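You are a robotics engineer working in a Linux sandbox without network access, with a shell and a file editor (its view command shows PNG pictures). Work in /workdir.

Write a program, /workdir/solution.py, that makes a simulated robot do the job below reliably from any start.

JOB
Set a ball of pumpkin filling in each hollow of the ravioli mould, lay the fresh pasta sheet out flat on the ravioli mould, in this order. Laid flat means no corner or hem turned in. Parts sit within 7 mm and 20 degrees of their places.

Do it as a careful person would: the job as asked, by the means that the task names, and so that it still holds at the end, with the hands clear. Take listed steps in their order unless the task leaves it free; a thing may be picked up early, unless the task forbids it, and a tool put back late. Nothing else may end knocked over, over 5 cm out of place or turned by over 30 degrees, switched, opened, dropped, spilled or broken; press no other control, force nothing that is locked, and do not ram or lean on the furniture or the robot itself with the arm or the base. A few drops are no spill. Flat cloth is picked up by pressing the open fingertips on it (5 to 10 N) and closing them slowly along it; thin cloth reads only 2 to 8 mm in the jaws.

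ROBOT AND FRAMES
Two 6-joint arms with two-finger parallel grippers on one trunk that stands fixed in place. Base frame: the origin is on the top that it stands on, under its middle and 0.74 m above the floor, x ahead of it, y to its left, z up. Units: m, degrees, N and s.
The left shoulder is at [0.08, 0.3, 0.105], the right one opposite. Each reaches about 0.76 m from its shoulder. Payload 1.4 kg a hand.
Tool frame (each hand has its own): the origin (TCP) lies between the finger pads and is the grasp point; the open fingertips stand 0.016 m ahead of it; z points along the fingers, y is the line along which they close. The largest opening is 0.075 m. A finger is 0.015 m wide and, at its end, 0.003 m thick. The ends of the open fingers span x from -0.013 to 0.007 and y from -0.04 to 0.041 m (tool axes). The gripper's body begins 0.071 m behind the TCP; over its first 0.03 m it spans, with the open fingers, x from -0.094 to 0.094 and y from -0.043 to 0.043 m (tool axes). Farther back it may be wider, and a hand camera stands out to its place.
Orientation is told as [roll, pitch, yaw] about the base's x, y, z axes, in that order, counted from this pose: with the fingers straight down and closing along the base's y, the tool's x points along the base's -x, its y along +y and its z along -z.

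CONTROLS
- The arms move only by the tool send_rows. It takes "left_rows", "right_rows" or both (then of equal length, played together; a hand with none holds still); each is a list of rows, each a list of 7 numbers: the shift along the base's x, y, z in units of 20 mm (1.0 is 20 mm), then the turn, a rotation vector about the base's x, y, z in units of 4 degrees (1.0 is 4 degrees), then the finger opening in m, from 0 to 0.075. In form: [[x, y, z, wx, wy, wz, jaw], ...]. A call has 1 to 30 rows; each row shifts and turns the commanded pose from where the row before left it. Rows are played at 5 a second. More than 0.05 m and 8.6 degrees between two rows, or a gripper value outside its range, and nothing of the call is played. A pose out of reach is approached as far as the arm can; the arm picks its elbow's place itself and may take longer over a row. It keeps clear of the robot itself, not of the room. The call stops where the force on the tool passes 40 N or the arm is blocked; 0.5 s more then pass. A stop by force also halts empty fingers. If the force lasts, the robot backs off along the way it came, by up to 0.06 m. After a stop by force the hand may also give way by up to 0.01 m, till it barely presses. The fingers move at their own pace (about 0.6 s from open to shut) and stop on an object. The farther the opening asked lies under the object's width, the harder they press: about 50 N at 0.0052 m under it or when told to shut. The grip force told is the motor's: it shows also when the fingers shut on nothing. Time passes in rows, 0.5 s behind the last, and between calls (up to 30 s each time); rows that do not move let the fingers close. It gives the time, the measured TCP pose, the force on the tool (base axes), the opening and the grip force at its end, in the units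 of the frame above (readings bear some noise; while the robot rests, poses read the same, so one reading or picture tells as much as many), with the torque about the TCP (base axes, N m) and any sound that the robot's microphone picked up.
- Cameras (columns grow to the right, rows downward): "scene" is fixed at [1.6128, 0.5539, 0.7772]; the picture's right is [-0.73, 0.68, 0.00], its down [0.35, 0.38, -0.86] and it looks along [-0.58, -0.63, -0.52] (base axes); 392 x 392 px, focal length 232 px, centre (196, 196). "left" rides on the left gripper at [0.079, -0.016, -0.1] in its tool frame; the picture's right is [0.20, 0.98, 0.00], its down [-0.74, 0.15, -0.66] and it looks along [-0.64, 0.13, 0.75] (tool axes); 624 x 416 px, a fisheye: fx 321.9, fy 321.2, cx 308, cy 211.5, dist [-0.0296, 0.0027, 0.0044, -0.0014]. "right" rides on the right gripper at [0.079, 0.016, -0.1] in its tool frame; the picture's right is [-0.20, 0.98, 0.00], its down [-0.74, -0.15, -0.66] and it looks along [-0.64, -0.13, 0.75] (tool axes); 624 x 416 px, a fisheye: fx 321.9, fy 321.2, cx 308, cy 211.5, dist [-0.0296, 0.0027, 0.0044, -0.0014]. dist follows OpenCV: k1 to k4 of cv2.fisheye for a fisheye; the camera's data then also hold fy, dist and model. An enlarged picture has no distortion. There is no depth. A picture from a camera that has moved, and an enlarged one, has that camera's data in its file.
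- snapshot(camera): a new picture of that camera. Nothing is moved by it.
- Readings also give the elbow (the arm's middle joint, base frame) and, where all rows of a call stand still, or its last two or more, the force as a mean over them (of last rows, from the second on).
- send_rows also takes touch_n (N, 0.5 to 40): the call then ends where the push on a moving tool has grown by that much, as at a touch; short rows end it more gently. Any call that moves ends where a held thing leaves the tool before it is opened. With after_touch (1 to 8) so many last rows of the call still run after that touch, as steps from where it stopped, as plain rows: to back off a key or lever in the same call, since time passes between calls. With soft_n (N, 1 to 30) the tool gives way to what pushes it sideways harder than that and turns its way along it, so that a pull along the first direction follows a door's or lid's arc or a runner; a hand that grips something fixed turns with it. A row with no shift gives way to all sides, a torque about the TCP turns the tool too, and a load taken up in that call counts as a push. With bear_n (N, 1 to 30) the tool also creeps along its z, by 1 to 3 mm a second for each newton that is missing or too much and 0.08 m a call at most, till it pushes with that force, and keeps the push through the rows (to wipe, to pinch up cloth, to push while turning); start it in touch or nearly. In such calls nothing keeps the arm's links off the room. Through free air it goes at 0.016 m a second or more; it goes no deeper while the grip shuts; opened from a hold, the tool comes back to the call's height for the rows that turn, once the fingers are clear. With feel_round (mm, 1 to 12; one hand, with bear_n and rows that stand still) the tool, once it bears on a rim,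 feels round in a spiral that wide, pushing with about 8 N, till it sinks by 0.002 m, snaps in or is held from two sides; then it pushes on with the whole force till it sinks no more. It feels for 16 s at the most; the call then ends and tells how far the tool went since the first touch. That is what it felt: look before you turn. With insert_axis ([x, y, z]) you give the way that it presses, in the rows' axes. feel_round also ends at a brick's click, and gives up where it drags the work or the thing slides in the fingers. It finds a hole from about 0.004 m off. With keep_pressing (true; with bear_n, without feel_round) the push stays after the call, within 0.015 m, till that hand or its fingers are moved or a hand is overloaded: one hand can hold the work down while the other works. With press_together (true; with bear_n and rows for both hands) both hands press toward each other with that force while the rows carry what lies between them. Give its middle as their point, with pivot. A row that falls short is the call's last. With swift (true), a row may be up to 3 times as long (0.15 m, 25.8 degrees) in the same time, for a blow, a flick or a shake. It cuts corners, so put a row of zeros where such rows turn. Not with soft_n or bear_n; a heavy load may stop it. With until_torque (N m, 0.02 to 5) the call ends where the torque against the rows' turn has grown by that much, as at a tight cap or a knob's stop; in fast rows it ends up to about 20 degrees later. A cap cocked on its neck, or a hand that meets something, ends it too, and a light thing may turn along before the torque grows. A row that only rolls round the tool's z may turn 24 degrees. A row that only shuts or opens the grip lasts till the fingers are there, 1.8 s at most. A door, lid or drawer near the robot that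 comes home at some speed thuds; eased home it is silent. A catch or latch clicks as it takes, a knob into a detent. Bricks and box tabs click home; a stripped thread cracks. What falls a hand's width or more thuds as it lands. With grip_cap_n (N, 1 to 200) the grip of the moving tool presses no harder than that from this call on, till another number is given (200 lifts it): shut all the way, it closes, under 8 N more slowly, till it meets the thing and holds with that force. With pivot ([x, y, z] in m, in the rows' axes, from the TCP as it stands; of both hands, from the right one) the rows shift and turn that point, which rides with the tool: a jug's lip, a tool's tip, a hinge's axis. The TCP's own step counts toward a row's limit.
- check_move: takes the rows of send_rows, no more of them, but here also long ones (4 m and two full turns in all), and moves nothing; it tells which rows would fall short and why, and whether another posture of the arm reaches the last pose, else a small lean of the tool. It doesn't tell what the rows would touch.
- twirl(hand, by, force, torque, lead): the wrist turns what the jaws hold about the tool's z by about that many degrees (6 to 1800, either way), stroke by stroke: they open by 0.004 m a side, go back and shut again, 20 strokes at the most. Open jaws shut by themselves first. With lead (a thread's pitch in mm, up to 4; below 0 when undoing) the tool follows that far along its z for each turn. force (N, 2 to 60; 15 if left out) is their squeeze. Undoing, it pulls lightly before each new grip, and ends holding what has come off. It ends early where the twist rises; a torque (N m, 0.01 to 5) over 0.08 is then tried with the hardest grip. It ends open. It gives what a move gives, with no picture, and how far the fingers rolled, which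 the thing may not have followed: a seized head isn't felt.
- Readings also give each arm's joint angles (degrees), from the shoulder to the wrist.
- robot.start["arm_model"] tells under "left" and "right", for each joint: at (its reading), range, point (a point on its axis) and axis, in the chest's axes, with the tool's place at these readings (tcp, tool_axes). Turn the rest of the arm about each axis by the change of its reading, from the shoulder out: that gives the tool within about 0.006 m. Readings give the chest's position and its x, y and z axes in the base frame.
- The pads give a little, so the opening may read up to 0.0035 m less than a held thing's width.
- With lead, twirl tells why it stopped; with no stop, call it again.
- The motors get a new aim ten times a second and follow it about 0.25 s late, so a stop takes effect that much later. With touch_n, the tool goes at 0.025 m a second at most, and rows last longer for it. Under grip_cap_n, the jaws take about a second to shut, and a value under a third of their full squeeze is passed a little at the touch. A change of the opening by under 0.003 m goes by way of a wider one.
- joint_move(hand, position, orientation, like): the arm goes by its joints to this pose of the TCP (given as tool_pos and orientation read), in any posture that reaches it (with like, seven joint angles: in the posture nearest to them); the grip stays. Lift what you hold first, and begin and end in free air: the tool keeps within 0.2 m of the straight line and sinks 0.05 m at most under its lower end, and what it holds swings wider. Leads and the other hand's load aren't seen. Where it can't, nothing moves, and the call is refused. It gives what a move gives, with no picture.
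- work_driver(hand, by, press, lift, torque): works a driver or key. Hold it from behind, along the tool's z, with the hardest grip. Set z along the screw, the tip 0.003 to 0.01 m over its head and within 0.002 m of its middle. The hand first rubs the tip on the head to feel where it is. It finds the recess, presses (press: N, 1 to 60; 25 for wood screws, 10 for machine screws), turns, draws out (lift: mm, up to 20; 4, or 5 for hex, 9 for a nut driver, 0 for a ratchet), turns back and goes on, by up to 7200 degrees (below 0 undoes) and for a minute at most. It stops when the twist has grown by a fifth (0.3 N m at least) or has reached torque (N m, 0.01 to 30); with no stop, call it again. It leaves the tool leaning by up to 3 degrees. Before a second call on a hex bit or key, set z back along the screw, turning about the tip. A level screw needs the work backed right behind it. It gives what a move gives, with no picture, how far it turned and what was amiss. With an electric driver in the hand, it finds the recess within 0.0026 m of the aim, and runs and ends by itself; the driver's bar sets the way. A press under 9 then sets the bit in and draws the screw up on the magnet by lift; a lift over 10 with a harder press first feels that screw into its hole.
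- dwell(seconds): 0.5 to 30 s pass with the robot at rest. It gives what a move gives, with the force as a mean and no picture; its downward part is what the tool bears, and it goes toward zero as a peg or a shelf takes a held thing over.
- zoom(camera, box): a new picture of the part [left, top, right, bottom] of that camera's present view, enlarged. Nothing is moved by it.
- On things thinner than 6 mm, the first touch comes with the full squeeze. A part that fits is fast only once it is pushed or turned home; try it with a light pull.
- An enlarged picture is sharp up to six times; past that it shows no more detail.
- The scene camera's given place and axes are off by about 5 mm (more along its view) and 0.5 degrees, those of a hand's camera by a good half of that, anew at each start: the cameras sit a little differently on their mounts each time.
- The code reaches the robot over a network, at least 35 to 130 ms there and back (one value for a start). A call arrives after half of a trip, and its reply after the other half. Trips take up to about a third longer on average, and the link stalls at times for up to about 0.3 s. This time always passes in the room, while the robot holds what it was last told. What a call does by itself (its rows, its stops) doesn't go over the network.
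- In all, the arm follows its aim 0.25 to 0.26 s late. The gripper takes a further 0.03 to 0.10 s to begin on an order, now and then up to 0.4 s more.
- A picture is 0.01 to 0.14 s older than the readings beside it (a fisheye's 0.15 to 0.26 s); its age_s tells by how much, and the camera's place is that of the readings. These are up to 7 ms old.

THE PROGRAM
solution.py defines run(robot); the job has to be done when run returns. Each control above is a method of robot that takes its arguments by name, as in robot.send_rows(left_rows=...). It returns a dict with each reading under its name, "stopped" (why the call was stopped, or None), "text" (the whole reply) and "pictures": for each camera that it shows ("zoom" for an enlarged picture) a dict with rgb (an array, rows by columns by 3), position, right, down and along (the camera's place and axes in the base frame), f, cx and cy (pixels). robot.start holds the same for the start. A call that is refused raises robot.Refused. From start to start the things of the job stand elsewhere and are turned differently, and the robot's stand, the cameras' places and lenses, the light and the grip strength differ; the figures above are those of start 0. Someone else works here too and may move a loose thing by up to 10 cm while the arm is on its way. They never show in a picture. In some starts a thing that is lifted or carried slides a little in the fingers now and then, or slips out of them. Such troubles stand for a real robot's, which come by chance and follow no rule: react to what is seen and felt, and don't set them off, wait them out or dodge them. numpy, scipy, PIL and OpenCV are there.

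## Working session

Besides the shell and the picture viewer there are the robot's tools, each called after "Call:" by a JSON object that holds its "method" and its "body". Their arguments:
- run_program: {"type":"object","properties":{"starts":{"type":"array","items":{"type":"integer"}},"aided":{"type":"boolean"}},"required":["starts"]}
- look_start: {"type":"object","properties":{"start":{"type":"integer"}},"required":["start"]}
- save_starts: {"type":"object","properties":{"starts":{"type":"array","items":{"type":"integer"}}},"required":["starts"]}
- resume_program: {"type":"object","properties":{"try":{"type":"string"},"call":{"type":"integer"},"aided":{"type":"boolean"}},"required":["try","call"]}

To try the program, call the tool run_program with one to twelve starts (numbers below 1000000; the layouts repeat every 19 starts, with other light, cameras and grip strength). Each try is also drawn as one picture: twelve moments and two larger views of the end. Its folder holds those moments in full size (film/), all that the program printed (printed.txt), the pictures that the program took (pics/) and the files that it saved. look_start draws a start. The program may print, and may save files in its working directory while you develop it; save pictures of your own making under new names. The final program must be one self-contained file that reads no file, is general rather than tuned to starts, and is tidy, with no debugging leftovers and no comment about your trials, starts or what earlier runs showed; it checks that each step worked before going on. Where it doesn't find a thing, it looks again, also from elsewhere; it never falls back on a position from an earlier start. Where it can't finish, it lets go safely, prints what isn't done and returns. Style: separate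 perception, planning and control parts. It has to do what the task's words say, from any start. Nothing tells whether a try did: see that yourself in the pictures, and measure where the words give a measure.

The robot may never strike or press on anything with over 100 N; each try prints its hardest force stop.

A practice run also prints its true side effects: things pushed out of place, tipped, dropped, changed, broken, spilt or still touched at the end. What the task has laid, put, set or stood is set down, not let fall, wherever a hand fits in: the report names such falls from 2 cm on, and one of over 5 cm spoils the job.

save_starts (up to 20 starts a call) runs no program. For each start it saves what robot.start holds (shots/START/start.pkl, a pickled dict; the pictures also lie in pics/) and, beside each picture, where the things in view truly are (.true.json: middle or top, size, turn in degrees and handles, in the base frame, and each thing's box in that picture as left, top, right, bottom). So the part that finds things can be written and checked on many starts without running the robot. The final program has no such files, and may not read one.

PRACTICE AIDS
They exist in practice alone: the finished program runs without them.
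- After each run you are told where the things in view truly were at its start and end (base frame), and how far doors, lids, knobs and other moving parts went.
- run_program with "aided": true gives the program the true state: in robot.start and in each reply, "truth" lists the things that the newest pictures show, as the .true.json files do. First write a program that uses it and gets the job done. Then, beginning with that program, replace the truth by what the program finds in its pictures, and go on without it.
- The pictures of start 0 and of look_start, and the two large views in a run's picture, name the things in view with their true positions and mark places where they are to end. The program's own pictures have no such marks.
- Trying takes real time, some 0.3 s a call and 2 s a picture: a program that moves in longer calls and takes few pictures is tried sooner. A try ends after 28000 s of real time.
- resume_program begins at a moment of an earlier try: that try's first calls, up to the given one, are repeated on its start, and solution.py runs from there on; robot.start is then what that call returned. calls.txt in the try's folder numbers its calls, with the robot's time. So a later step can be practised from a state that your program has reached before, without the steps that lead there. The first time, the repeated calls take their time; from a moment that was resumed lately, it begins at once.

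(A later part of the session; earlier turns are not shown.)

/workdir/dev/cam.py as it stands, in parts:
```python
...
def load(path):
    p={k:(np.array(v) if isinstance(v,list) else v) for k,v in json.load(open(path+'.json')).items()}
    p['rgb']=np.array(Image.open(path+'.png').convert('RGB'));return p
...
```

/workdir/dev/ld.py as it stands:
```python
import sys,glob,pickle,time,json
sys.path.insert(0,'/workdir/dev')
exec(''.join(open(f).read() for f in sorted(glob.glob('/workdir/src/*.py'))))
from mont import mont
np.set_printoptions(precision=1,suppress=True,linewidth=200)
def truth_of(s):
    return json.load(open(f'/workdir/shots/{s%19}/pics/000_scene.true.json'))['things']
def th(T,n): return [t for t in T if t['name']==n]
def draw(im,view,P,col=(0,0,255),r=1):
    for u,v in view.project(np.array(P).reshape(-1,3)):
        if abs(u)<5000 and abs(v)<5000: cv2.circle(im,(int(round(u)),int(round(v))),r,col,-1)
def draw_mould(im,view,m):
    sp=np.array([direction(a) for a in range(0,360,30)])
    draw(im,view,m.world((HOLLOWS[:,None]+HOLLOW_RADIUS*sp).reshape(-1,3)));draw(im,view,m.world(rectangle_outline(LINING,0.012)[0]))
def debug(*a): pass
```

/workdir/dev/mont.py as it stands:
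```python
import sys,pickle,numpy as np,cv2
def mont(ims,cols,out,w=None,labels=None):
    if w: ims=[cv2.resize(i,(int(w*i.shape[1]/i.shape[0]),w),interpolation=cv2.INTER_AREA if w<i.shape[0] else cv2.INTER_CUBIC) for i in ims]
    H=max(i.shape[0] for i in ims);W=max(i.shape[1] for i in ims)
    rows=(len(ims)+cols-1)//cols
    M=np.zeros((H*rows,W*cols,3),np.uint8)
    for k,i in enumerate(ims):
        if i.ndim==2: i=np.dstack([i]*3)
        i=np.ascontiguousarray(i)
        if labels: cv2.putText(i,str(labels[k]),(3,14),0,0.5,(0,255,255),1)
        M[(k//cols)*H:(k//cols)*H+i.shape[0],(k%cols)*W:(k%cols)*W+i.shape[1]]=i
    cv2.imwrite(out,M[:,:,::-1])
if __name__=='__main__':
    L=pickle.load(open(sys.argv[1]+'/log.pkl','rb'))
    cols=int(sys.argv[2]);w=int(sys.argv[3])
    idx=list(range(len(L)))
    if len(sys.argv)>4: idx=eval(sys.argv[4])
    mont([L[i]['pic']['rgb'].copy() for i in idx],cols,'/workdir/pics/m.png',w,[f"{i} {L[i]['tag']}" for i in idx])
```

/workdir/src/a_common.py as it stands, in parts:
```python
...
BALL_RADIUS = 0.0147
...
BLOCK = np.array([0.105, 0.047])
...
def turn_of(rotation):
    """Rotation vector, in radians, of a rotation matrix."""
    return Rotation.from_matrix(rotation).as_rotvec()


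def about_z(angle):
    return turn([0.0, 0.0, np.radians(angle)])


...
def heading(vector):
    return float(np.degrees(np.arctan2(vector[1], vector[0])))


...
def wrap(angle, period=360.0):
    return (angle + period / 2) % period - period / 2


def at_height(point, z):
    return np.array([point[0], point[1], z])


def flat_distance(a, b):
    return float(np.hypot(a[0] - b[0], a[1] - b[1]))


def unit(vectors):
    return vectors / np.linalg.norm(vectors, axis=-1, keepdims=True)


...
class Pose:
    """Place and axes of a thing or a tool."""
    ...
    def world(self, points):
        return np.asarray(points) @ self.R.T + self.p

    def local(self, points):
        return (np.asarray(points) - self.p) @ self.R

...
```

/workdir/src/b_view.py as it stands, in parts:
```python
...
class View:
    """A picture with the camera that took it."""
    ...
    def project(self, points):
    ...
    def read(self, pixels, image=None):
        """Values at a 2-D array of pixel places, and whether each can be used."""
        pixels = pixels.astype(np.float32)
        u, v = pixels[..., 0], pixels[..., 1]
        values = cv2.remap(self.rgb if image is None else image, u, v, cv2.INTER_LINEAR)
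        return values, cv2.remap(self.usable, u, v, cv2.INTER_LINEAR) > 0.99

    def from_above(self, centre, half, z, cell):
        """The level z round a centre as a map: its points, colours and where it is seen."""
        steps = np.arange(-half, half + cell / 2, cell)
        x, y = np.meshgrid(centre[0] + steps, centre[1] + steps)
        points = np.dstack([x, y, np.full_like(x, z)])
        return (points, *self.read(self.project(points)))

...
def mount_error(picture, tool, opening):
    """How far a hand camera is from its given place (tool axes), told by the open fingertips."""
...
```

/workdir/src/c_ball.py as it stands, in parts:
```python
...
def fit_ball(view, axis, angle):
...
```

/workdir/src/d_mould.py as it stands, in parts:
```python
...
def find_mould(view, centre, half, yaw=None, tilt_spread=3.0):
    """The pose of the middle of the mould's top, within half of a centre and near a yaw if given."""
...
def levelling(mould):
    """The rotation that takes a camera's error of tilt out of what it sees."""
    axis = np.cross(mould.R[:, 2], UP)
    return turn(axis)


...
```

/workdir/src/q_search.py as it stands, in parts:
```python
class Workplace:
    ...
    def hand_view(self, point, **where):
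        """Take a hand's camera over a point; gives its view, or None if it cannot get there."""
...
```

View /workdir/pics/m.png

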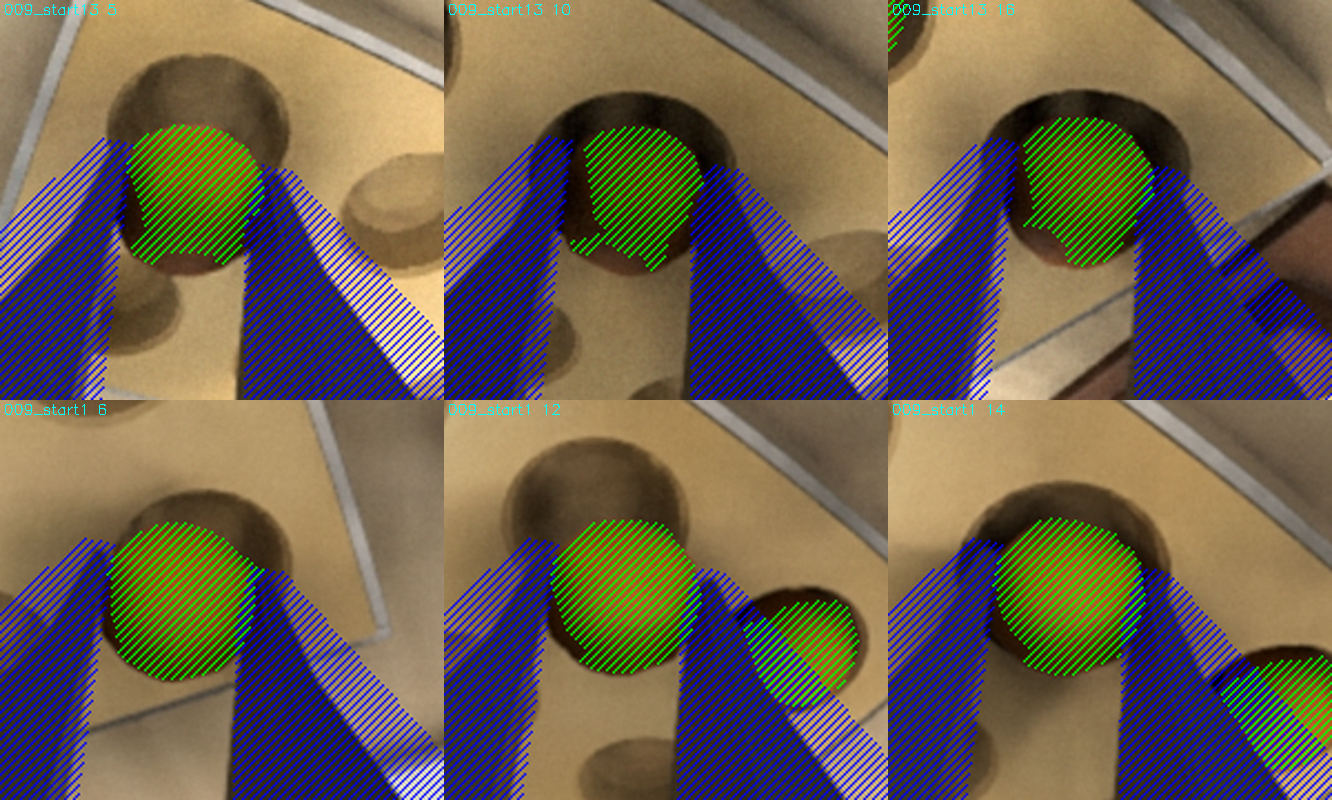

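```bash
cd /workdir && cat > /tmp/t.py <<'E'
exec(open('/workdir/dev/ld.py').read())
def ball_near(view,point):
    towards=point-view.camera.p
    return fit_ball(view,unit(towards),BALL_RADIUS/np.linalg.norm(towards))
for run in ('009_start13','009_start1'):
    L=pickle.load(open(f'/workdir/runs/{run}/log.pkl','rb'))
    me=[mount_error(e['pic'],Pose(e['p'],e['R']),e['w']) for e in L if e['cam']=='left' and e['w']>0.045]
    mt=np.median([m for m in me if m is not None],0)
    for i,e in enumerate(L):
        if e['cam']=='left' and 0.02<e['w']<0.036:
            tool=Pose(e['p'],e['R']);v=hand_view(e['pic'],tool,e['w'],mt)
            b=ball_near(v,tool.world([0,0,0.011]))
            print(i,e['tag'],round(e['w']*1000,1),None if b is None else (tool.local(b.p)*1000,round(b.whole,2)))
for s in (1,8,12,14,6,13):
    L=pickle.load(open(f'/workdir/runs/008_start{s}/log.pkl','rb'));m=th(truth_of(s),'ravioli mould')[0];out=[]
    for i,e in enumerate(L):
        if e['cam']=='left': v=hand_view(e['pic'],Pose(e['p'],e['R']),e['w'],np.zeros(3));ts=3
        else: v=View(e['pic']);ts=.7
        t=time.time();f=find_mould(v,np.array([0.35,0,0]),0.6,tilt_spread=ts)
        out.append(f"{e['tag'][:4]}:"+('-' if f is None else f"{flat_distance(f.p,m['centre'])*1000:.0f}/{wrap(f.yaw-m['yaw'],180):.0f}"))
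    print(s,' '.join(out),round(time.time()-t,2))
E
python3 /tmp/t.py
```

```text
5 c17 20s 28.1 (array([-0.4, -0.3, 12. ]), np.float64(0.56))
6 c20 22s 28.1 (array([-0.1, -0.4, 11.1]), np.float64(0.56))
9 c32 39s 29.0 (array([-0.7, -0.5, 12.5]), np.float64(0.62))
10 c35 41s 29.0 (array([-0.6, -0.4, 12.1]), np.float64(0.6))
15 c58 74s 29.0 (array([ 1.4, -0.7, 12. ]), np.float64(0.62))
16 c63 78s 29.0 (array([ 1.4, -0.5, 12.4]), np.float64(0.62))
17 c66 81s 29.0 (array([ 1.5, -0.5, 12.2]), np.float64(0.62))
20 c81 101s 29.0 (array([-0.3, -0.3,  9.1]), np.float64(0.58))
21 c84 104s 29.0 (array([-0.4, -0.1,  9.3]), np.float64(0.6))
61 c201 200s 28.4 (array([ 0.4, -0.7, 11.8]), np.float64(0.58))
62 c206 205s 28.4 (array([ 0.5, -0.5, 11.8]), np.float64(0.56))
63 c209 208s 28.4 (array([ 0.4, -0.5, 11.7]), np.float64(0.58))
6 c17 19s 29.0 (array([ 0.5, -0.1, 10.4]), np.float64(0.6))
7 c21 22s 29.0 (array([ 0.6, -0.1, 10.1]), np.float64(0.6))
8 c24 25s 29.0 (array([ 0.6, -0.3,  9.8]), np.float64(0.58))
12 c41 46s 29.0 (array([ 0.6,  0.1, 12.3]), np.float64(0.6))
13 c45 49s 29.0 (array([ 0.9,  0.1, 11.6]), np.float64(0.56))
14 c48 51s 29.0 (array([ 1. ,  0.1, 11.7]), np.float64(0.5))
17 c61 68s 28.1 (array([ 1.4,  0.1, 11.4]), np.float64(0.6))
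18 c66 72s 28.1 (array([ 1.4,  0.1, 11.1]), np.float64(0.6))
19 c69 75s 28.1 (array([ 1.8, -0.2, 10.9]), np.float64(0.56))
22 c84 95s 29.0 (array([ 1.7,  0.3, 11.4]), np.float64(0.6))
23 c88 98s 29.0 (array([ 2.4, -0. , 10.4]), np.float64(0.62))
24 c91 100s 29.0 (array([ 2.4, -0.2, 10.3]), np.float64(0.54))
27 c106 122s 28.7 (array([-0.2,  0.4, 11.6]), np.float64(0.6))
28 c110 125s 28.7 (array([ 0.,  0., 11.]), np.float64(0.6))
29 c115 130s 28.7 (array([ 0.4, -0.1, 10.8]), np.float64(0.52))
32 c130 151s 28.7 (array([ 0.6,  0.2, 11.6]), np.float64(0.6))
33 c133 153s 28.7 (array([ 1.2,  0.1, 10.7]), np.float64(0.6))
34 c136 156s 28.7 (array([ 1.2,  0. , 10.9]), np.float64(0.56))
1 surv:- surv:5/0 surv:18/-0 plat:- plat:- jaw:- jaw:- moul:7/0 moul:7/-0 shee:- shee:- smou:24/-0 sshe:- 0.57
8 surv:- surv:11/-2 surv:49/88 plat:26/-2 plat:- jaw:- jaw:- moul:14/-2 moul:13/-1 shee:- shee:- smou:- sshe:- 0.37
12 surv:- surv:- surv:28/4 plat:73/-86 plat:- jaw:- jaw:- moul:4/4 moul:4/5 shee:- shee:- smou:21/0 sshe:56/-90 0.68
14 surv:- surv:- surv:- plat:- plat:- jaw:- jaw:- moul:7/3 moul:11/3 shee:- shee:- smou:5/-1 sshe:- 0.64
6 surv:- surv:10/-2 surv:13/-2 plat:- plat:- jaw:- jaw:- moul:7/-2 moul:6/-2 shee:- shee:- smou:- sshe:- 0.63
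13 surv:- surv:4/0 surv:9/0 plat:- plat:- jaw:- jaw:- moul:4/0 moul:2/0 shee:- shee:- smou:- sshe:- 0.6
```

```bash
cd /workdir && cat > /tmp/t.py <<'E'
exec(open('/workdir/dev/ld.py').read())
ims=[]
for run,i in (('010_start10',7),('010_start0',7),('011_start4',0)):
    L=pickle.load(open(f'/workdir/runs/{run}/log.pkl','rb'));e=L[i]
    im=e['pic']['rgb'];print(im.shape,e['pic']['f'])
    if e['cam']=='scene':
        v=View(e['pic']);b=th(e['truth'],'pasta board')[0];u,w=v.project(np.array(b['centre'])).astype(int);h=im.shape[0]//4+10
        im=im[max(w-h,0):w+h,max(u-h,0):u+h]
    else: im=im[:300,150:450]
    ims.append(im.copy())
mont(ims,3,'/workdir/pics/m.png',560)
out=[]
for s in range(19):
    T=truth_of(s);b=th(T,'pasta board')[0];B=Pose(at_height(b['centre'],0),about_z(b['yaw']))
    for c in th(T,'fresh pasta sheet')[0]['own_corners']:
        l=B.local(np.array(c));d=np.hypot(*np.maximum(np.abs(l[:2])-BLOCK,0));out.append((round(d*1000),round(c[2]*1000),bool((np.abs(l[:2])<[0.115,0.075]).all())))
print([(a,b,'p') if c else (a,b) for a,b,c in sorted(out) if a>0])
E
python3 /tmp/t.py
```

```text
(392, 392, 3) 1021.0
(392, 392, 3) 1020.8
(416, 624, 3) 321.9
[(1, 29, 'p'), (2, 29, 'p'), (4, 29, 'p'), (4, 29, 'p'), (10, 22, 'p'), (10, 29, 'p'), (13, 28), (13, 29, 'p'), (15, 28), (17, 23, 'p'), (18, 26), (19, 32), (24, 26, 'p'), (25, 26), (25, 26), (26, 10, 'p'), (27, 9, 'p'), (27, 22), (27, 24, 'p'), (29, 15), (30, 16), (30, 19), (32, 7), (32, 17), (32, 17), (33, 15), (34, 13), (35, 3), (36, 3), (36, 4), (37, 1), (38, 1), (38, 2), (39, 1), (40, 1), (41, 1), (44, 1), (44, 1), (44, 1), (47, 1), (51, 1), (52, 1), (53, 1), (54, 1), (54, 1), (57, 1), (59, 1), (60, 1), (70, 1), (71, 1), (74, 1), (77, 1), (78, 1), (85, 1), (89, 1), (107, 1), (118, 1)]
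```

View /workdir/pics/m.png

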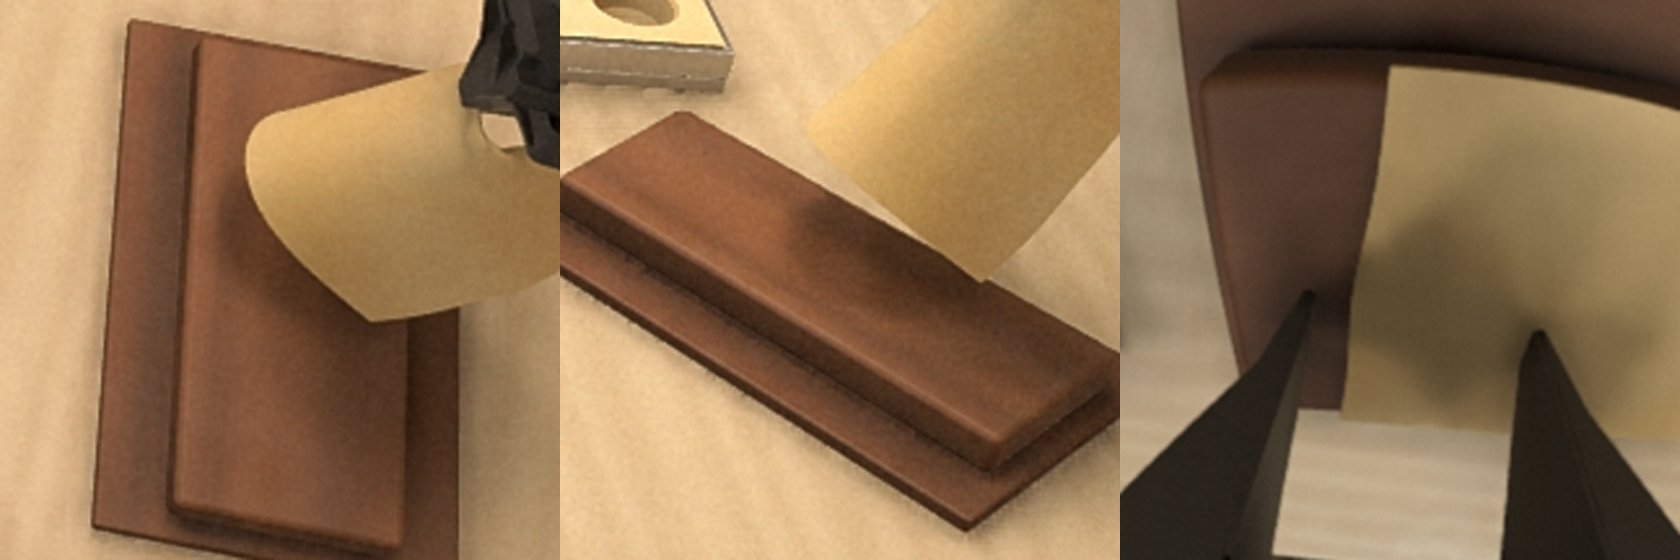

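```bash
cd /workdir && cat > /tmp/t.py <<'E'
exec(open('/workdir/dev/ld.py').read())
ims=[];lab=[]
for run,i in [(f'008_start{s}',9) for s in (1,8,12,14,6,13)]+[('010_start0',18),('010_start10',18),('011_start4',12),('011_start7',-1),('011_start5',0),('010_start2',0)]:
    L=pickle.load(open(f'/workdir/runs/{run}/log.pkl','rb'));e=L[i]
    v=hand_view(e['pic'],Pose(e['p'],e['R']),e['w'],np.zeros(3))
    r,g,b=np.moveaxis(cv2.GaussianBlur(v.rgb,(0,0),1.0)+4,-1,0)
    y=np.log(g/b);w=np.log(r/g)
    f=(y-w)
    a=cv2.applyColorMap(np.clip((f+0.3)/0.8*255,0,255).astype(np.uint8),cv2.COLORMAP_TURBO)[:,:,::-1]*(v.usable[...,None]>0)
    ims.append(a[:330,60:560].astype(np.uint8));lab.append(run)
mont(ims,4,'/workdir/pics/m.png',300,lab)
E
python3 /tmp/t.py
```

```text
(no output)
```

View /workdir/pics/m.png

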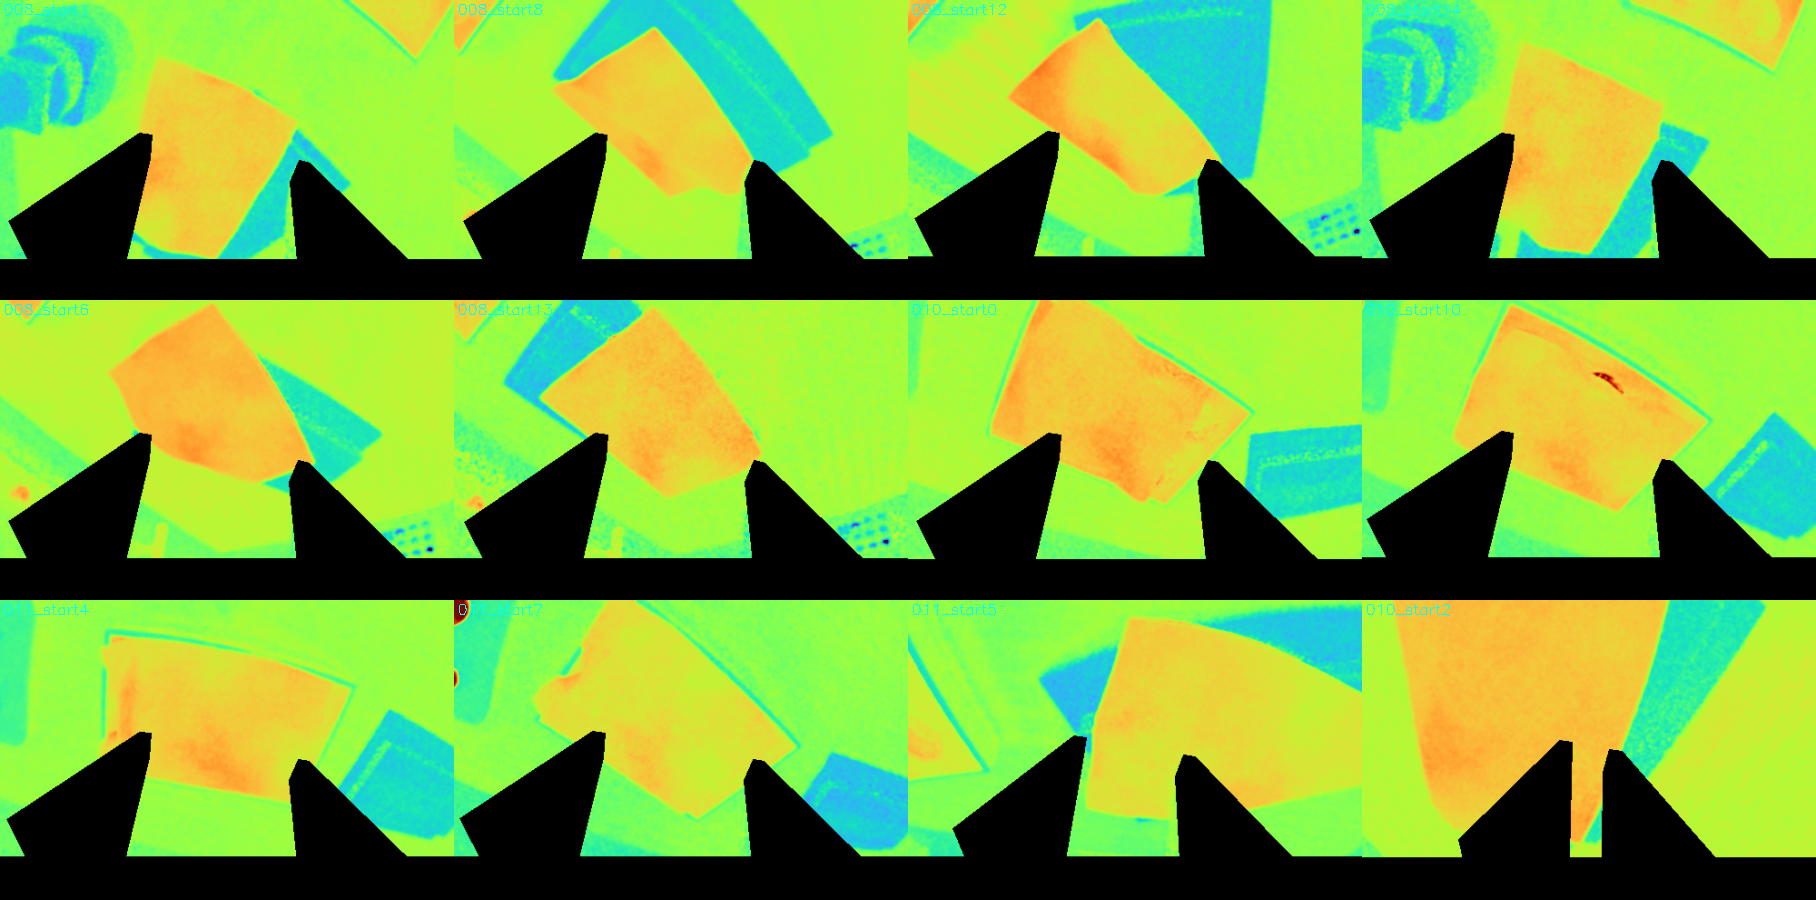

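```bash
cd /workdir && cat > /tmp/t.py <<'E'
exec(open('/workdir/dev/ld.py').read())
base=np.array([0.06,0.3,0])
for run,s in [('009_start13',13),('009_start1',1)]+[(f'008_start{s}',s) for s in (8,12,14,6)]:
    L=pickle.load(open(f'/workdir/runs/{run}/log.pkl','rb'));m=th(truth_of(s),'ravioli mould')[0]
    me=[mount_error(e['pic'],Pose(e['p'],e['R']),e['w']) for e in L if e['cam']=='left' and e['w']>0.045]
    me=[x for x in me if x is not None];mt=np.median(me,0) if me else np.zeros(3)
    print(run);n=0
    for i,e in enumerate(L):
        if e['cam']!='left' or flat_distance(e['p'],m['centre'])>0.22 or n>11: continue
        tool=Pose(e['p'],e['R']);v=hand_view(e['pic'],tool,e['w'],mt)
        f=find_mould(v,np.array(m['centre']),0.028,m['yaw'])
        if f is None: continue
        n+=1;az=heading(e['p']-base);er=about_z(-az)@np.degrees(turn_of(levelling(f)))
        print('  ',i,'r %.2f az %.0f z %.2f'%(flat_distance(e['p'],base),az,e['p'][2]),'lean %.0f'%np.degrees(np.arccos(-e['R'][2,2])),'tilt(radial axis,tangent axis)',er[:2],'yaw %.1f'%wrap(f.yaw-m['yaw'],180),'d',about_z(-az)@(f.p-at_height(m['centre'],0.026))*1000)
E
python3 /tmp/t.py
```

```text
009_start13
   2 r 0.36 az -32 z 0.14 lean 2 tilt(radial axis,tangent axis) [ 0.9 -2.2] yaw 0.2 d [-3.9  2.5 -2.7]
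   5 r 0.35 az -39 z 0.07 lean 0 tilt(radial axis,tangent axis) [ 1.  -2.2] yaw 0.0 d [-2.4  2.5 -2.3]
   6 r 0.35 az -39 z 0.05 lean 0 tilt(radial axis,tangent axis) [ 1.  -1.7] yaw 0.1 d [-1.8  3.8 -2.5]
   9 r 0.37 az -29 z 0.07 lean 2 tilt(radial axis,tangent axis) [ 0.8 -1.8] yaw 0.1 d [-1.6  2.1 -1.5]
   10 r 0.37 az -29 z 0.04 lean 2 tilt(radial axis,tangent axis) [ 0.8 -1.8] yaw 0.0 d [-1.1  2.  -1.7]
   15 r 0.39 az -21 z 0.06 lean 10 tilt(radial axis,tangent axis) [ 0.5 -1.8] yaw 0.2 d [-1.1  1.5 -0.9]
   16 r 0.39 az -21 z 0.04 lean 10 tilt(radial axis,tangent axis) [ 0.7 -2. ] yaw 0.3 d [-0.4  2.8 -1.3]
   17 r 0.39 az -21 z 0.04 lean 10 tilt(radial axis,tangent axis) [ 0.7 -2. ] yaw 0.3 d [-0.3  3.4 -1.2]
   20 r 0.41 az -40 z 0.07 lean 6 tilt(radial axis,tangent axis) [ 1.  -1.9] yaw -0.0 d [-1.4  3.5 -0.5]
   21 r 0.41 az -40 z 0.04 lean 6 tilt(radial axis,tangent axis) [ 0.9 -2. ] yaw 0.0 d [-0.7  3.8 -1.3]
   61 r 0.42 az -32 z 0.07 lean 9 tilt(radial axis,tangent axis) [ 0.8 -2. ] yaw -0.0 d [-1.   2.6 -0.1]
   62 r 0.43 az -33 z 0.05 lean 9 tilt(radial axis,tangent axis) [ 0.9 -2.2] yaw -0.1 d [-0.5  2.6 -0.5]
009_start1
   2 r 0.14 az -48 z 0.14 lean 0 tilt(radial axis,tangent axis) [-0.4  2.7] yaw -0.1 d [ 6.7 -2.8  2. ]
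   6 r 0.12 az -11 z 0.07 lean 0 tilt(radial axis,tangent axis) [-1.4  2.4] yaw -0.2 d [ 0.9  4.5 -0. ]
   7 r 0.12 az -5 z 0.05 lean 0 tilt(radial axis,tangent axis) [-1.3  2.4] yaw -0.3 d [ 0.1  4.8 -0.5]
   8 r 0.12 az -5 z 0.04 lean 0 tilt(radial axis,tangent axis) [-1.4  2.4] yaw -0.3 d [-0.1  4.9 -0.7]
   12 r 0.14 az -33 z 0.07 lean 1 tilt(radial axis,tangent axis) [-0.9  2.5] yaw 0.1 d [ 2.  -0.7  1.1]
   13 r 0.14 az -33 z 0.05 lean 0 tilt(radial axis,tangent axis) [-1.1  2.6] yaw 0.3 d [ 1.1 -0.7  1.4]
   14 r 0.14 az -34 z 0.04 lean 0 tilt(radial axis,tangent axis) [-1.2  2.6] yaw 0.1 d [ 0.9 -1.8  1.3]
   17 r 0.18 az -52 z 0.07 lean 0 tilt(radial axis,tangent axis) [0.1 3. ] yaw 0.1 d [ 3.9 -6.8 -0.6]
   18 r 0.18 az -53 z 0.05 lean 0 tilt(radial axis,tangent axis) [-0.1  3.1] yaw 0.0 d [ 3.2 -7.5 -0.2]
   19 r 0.18 az -54 z 0.05 lean 0 tilt(radial axis,tangent axis) [-0.2  3.2] yaw -0.2 d [ 3.7 -8.5 -0.4]
   22 r 0.18 az -10 z 0.07 lean 1 tilt(radial axis,tangent axis) [-0.6  3. ] yaw 0.0 d [ 1.6  2.1 -2.8]
   23 r 0.19 az -5 z 0.05 lean 0 tilt(radial axis,tangent axis) [-0.6  2.6] yaw 0.3 d [ 1.   3.  -3.8]
008_start8
   7 r 0.37 az -33 z 0.14 lean 4 tilt(radial axis,tangent axis) [-0.2  2.9] yaw -1.7 d [ 9.2 -7.5  3.6]
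   8 r 0.41 az -33 z 0.07 lean 0 tilt(radial axis,tangent axis) [-0.6  2.8] yaw -1.4 d [ 5.1 -7.4  0.6]
008_start12
   7 r 0.34 az -33 z 0.14 lean 0 tilt(radial axis,tangent axis) [ 1.4 -0.4] yaw 4.4 d [-2.6  0.9 -1.5]
   8 r 0.38 az -33 z 0.07 lean 0 tilt(radial axis,tangent axis) [ 1.2 -0.4] yaw 4.6 d [-2.4  0.4 -2. ]
008_start14
   2 r 0.16 az -81 z 0.14 lean 0 tilt(radial axis,tangent axis) [0.6 1.4] yaw 2.4 d [  0.2 -11.2  -1.5]
   7 r 0.14 az -43 z 0.14 lean 0 tilt(radial axis,tangent axis) [0.6 0.8] yaw 2.6 d [ 1.8 -3.   0.9]
   8 r 0.18 az -43 z 0.07 lean 0 tilt(radial axis,tangent axis) [0.2 1.2] yaw 2.6 d [ 0.3 -5.7 -0.7]
008_start6
   7 r 0.35 az -31 z 0.14 lean 2 tilt(radial axis,tangent axis) [-0.9 -2.5] yaw -2.0 d [-4.3  5.7 -1.9]
   8 r 0.39 az -31 z 0.07 lean 0 tilt(radial axis,tangent axis) [-0.7 -2.4] yaw -2.0 d [-1.2  5.8 -0.2]
```

```bash
cd /workdir && grep -h "!" runs/009_start13/printed.txt | cut -c1-260 | sort -k4 | awk '!s[substr($0,20,50)]++' | head -8; cat > /tmp/t.py <<'E'
exec(open('/workdir/dev/ld.py').read())
def st(v,T):
    r,g,b=np.moveaxis(np.log(cv2.GaussianBlur(v.rgb,(0,0),1.0)+4),-1,0)
    bd=th(T,'pasta board')[0]
    pts,c,seen=v.from_above(bd['centre'],0.15,0.02,0.004);px=v.project(pts)
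    w=v.read(px,r-g)[0][seen];y=v.read(px,g-b)[0][seen];G=np.exp(v.read(px,g)[0][seen])
    B=(w>0.3)&(y<0.6);D=~B&(y>np.percentile(y,85)-0.08);Tb=~B&~D
    f=lambda m,a: np.round(np.percentile(a[m],[10,50,90])*100).astype(int) if m.sum() else None
    return f'board w{f(B,w)} y{f(B,y)} G{np.median(G[B]):.0f} | dough w{f(D,w)} y{f(D,y)} G{np.median(G[D]):.0f}| table w{f(Tb,w)} y{f(Tb,y)}'
for run,s,i in [(f'008_start{s}',s,9) for s in (1,8,12,14,6,13)]+[(f'010_start{s}',s,0) for s in (0,10,15,2)]+[(f'011_start{s}',s,0) for s in (4,7,5)]:
    e=pickle.load(open(f'/workdir/runs/{run}/log.pkl','rb'))[i]
    print(s,st(hand_view(e['pic'],Pose(e['p'],e['R']),e['w'],np.zeros(3)),truth_of(s)))
for s in (1,8,12,14,6,13):
    e=pickle.load(open(f'/workdir/runs/008_start{s}/log.pkl','rb'))[12]
    print('scene',s,st(View(e['pic']),truth_of(s)))
E
python3 /tmp/t.py 2>&1 | grep -v -i warn
```

```text
[167 167s] ! ['left hand out of reach, approached as far as the arm can: row 1 (row 1: the arm would meet the other arm; short by 0.005 m and 1.0 degrees)'] [0.1223, -0.1514, 0.0768]
[92 113s] ! ['left hand out of reach, approached as far as the arm can: row 1 (row 1: the arm would meet the other arm; short by 0.009 m and 0.0 degrees)'] [0.1185, -0.1474, 0.0532]
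[43 51s] ! ['left hand out of reach, approached as far as the arm can: row 2 (row 2: the arm would meet the other arm; short by 0.006 m and 0.0 degrees)'] [0.1184, -0.1466, 0.0437]
[244 235s] ! ['right hand out of reach, approached as far as the arm can: row 6 (row 6: the arm is stretched; short by 0.0 m and 4.0 degrees)'] [0.2005, -0.1829, 0.0798]
[44 55s] ! ['stopped in row 3 (left hand): the held thing left the tool; the commanded pose is now the measured one'] [0.1187, -0.1434, 0.0488]
[248 241s] ! ['stops so far: 2, the hardest at 40 N', 'stopped in row 3 (right hand): the force on the tool passed its limit at 40 N (the readings are from after the stop); the commanded pose is now the me'] [0.2006, -0.1829, 0.0798]
[253 244s] ! ['stops so far: 3, the hardest at 40 N', 'stopped in row 4 (right hand): the force on the tool passed its limit at 40 N (the readings are from after the stop); the commanded pose is now the me'] [0.2006, -0.1829, 0.0797]
[240 230s] ! ['the right upper arm leant on something, up to 12 N'] [0.2005, -0.1828, 0.08]
1 board w[33 37 39] y[29 32 35] G74 | dough w[16 18 20] y[35 38 41] G156| table w[12 14 15] y[22 23 26]
8 board w[30 32 34] y[24 26 31] G89 | dough w[ 8 13 15] y[27 32 36] G201| table w[ 7  9 29] y[18 20 24]
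12 board w[34 37 39] y[27 30 33] G86 | dough w[ 7 16 19] y[30 35 38] G215| table w[10 14 15] y[22 23 24]
14 board w[35 38 40] y[30 33 36] G75 | dough w[16 18 20] y[35 38 41] G165| table w[14 15 16] y[23 24 27]
6 board w[32 34 38] y[29 32 38] G81 | dough w[ 8 15 17] y[32 37 41] G198| table w[ 8 11 12] y[22 24 25]
13 board w[31 33 35] y[23 26 33] G103 | dough w[14 17 19] y[33 38 42] G180| table w[10 12 13] y[19 22 24]
0 board w[35 38 41] y[32 36 40] G68 | dough w[ 8 16 20] y[35 38 43] G217| table w[13 15 16] y[24 26 27]
10 board w[38 42 44] y[33 37 41] G67 | dough w[18 21 24] y[38 41 46] G191| table w[17 18 19] y[26 28 30]
15 board w[36 40 42] y[29 32 36] G72 | dough w[17 20 22] y[34 37 41] G188| table w[16 17 18] y[22 23 25]
2 board w[34 37 40] y[32 36 41] G71 | dough w[16 17 19] y[37 40 44] G198| table w[13 14 15] y[26 27 29]
4 board w[31 34 38] y[24 29 38] G64 | dough w[14 17 20] y[32 37 41] G159| table w[11 13 14] y[19 22 26]
7 board w[34 37 41] y[24 29 35] G74 | dough w[12 17 20] y[30 34 38] G202| table w[ 9 14 15] y[14 20 22]
5 board w[33 37 43] y[25 30 41] G66 | dough w[16 18 21] y[31 36 40] G155| table w[12 14 15] y[17 21 24]
scene 1 board w[34 37 40] y[28 32 39] G71 | dough w[17 19 21] y[36 39 44] G174| table w[11 15 16] y[14 25 27]
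scene 8 board w[32 34 37] y[23 26 32] G80 | dough w[15 19 21] y[33 37 42] G171| table w[ 8 14 16] y[ 8 21 23]
scene 12 board w[40 42 45] y[32 35 41] G73 | dough w[15 20 23] y[34 37 43] G177| table w[16 17 18] y[24 25 26]
scene 14 board w[35 38 42] y[27 31 37] G73 | dough w[17 19 22] y[34 37 41] G174| table w[ 8 15 17] y[ 6 23 26]
scene 6 board w[32 34 37] y[28 31 35] G100 | dough w[15 19 21] y[35 41 45] G186| table w[ 9 13 15] y[12 26 27]
scene 13 board w[31 34 36] y[24 27 33] G90 | dough w[16 19 21] y[34 39 45] G163| table w[ 5 14 15] y[ 5 23 26]
```

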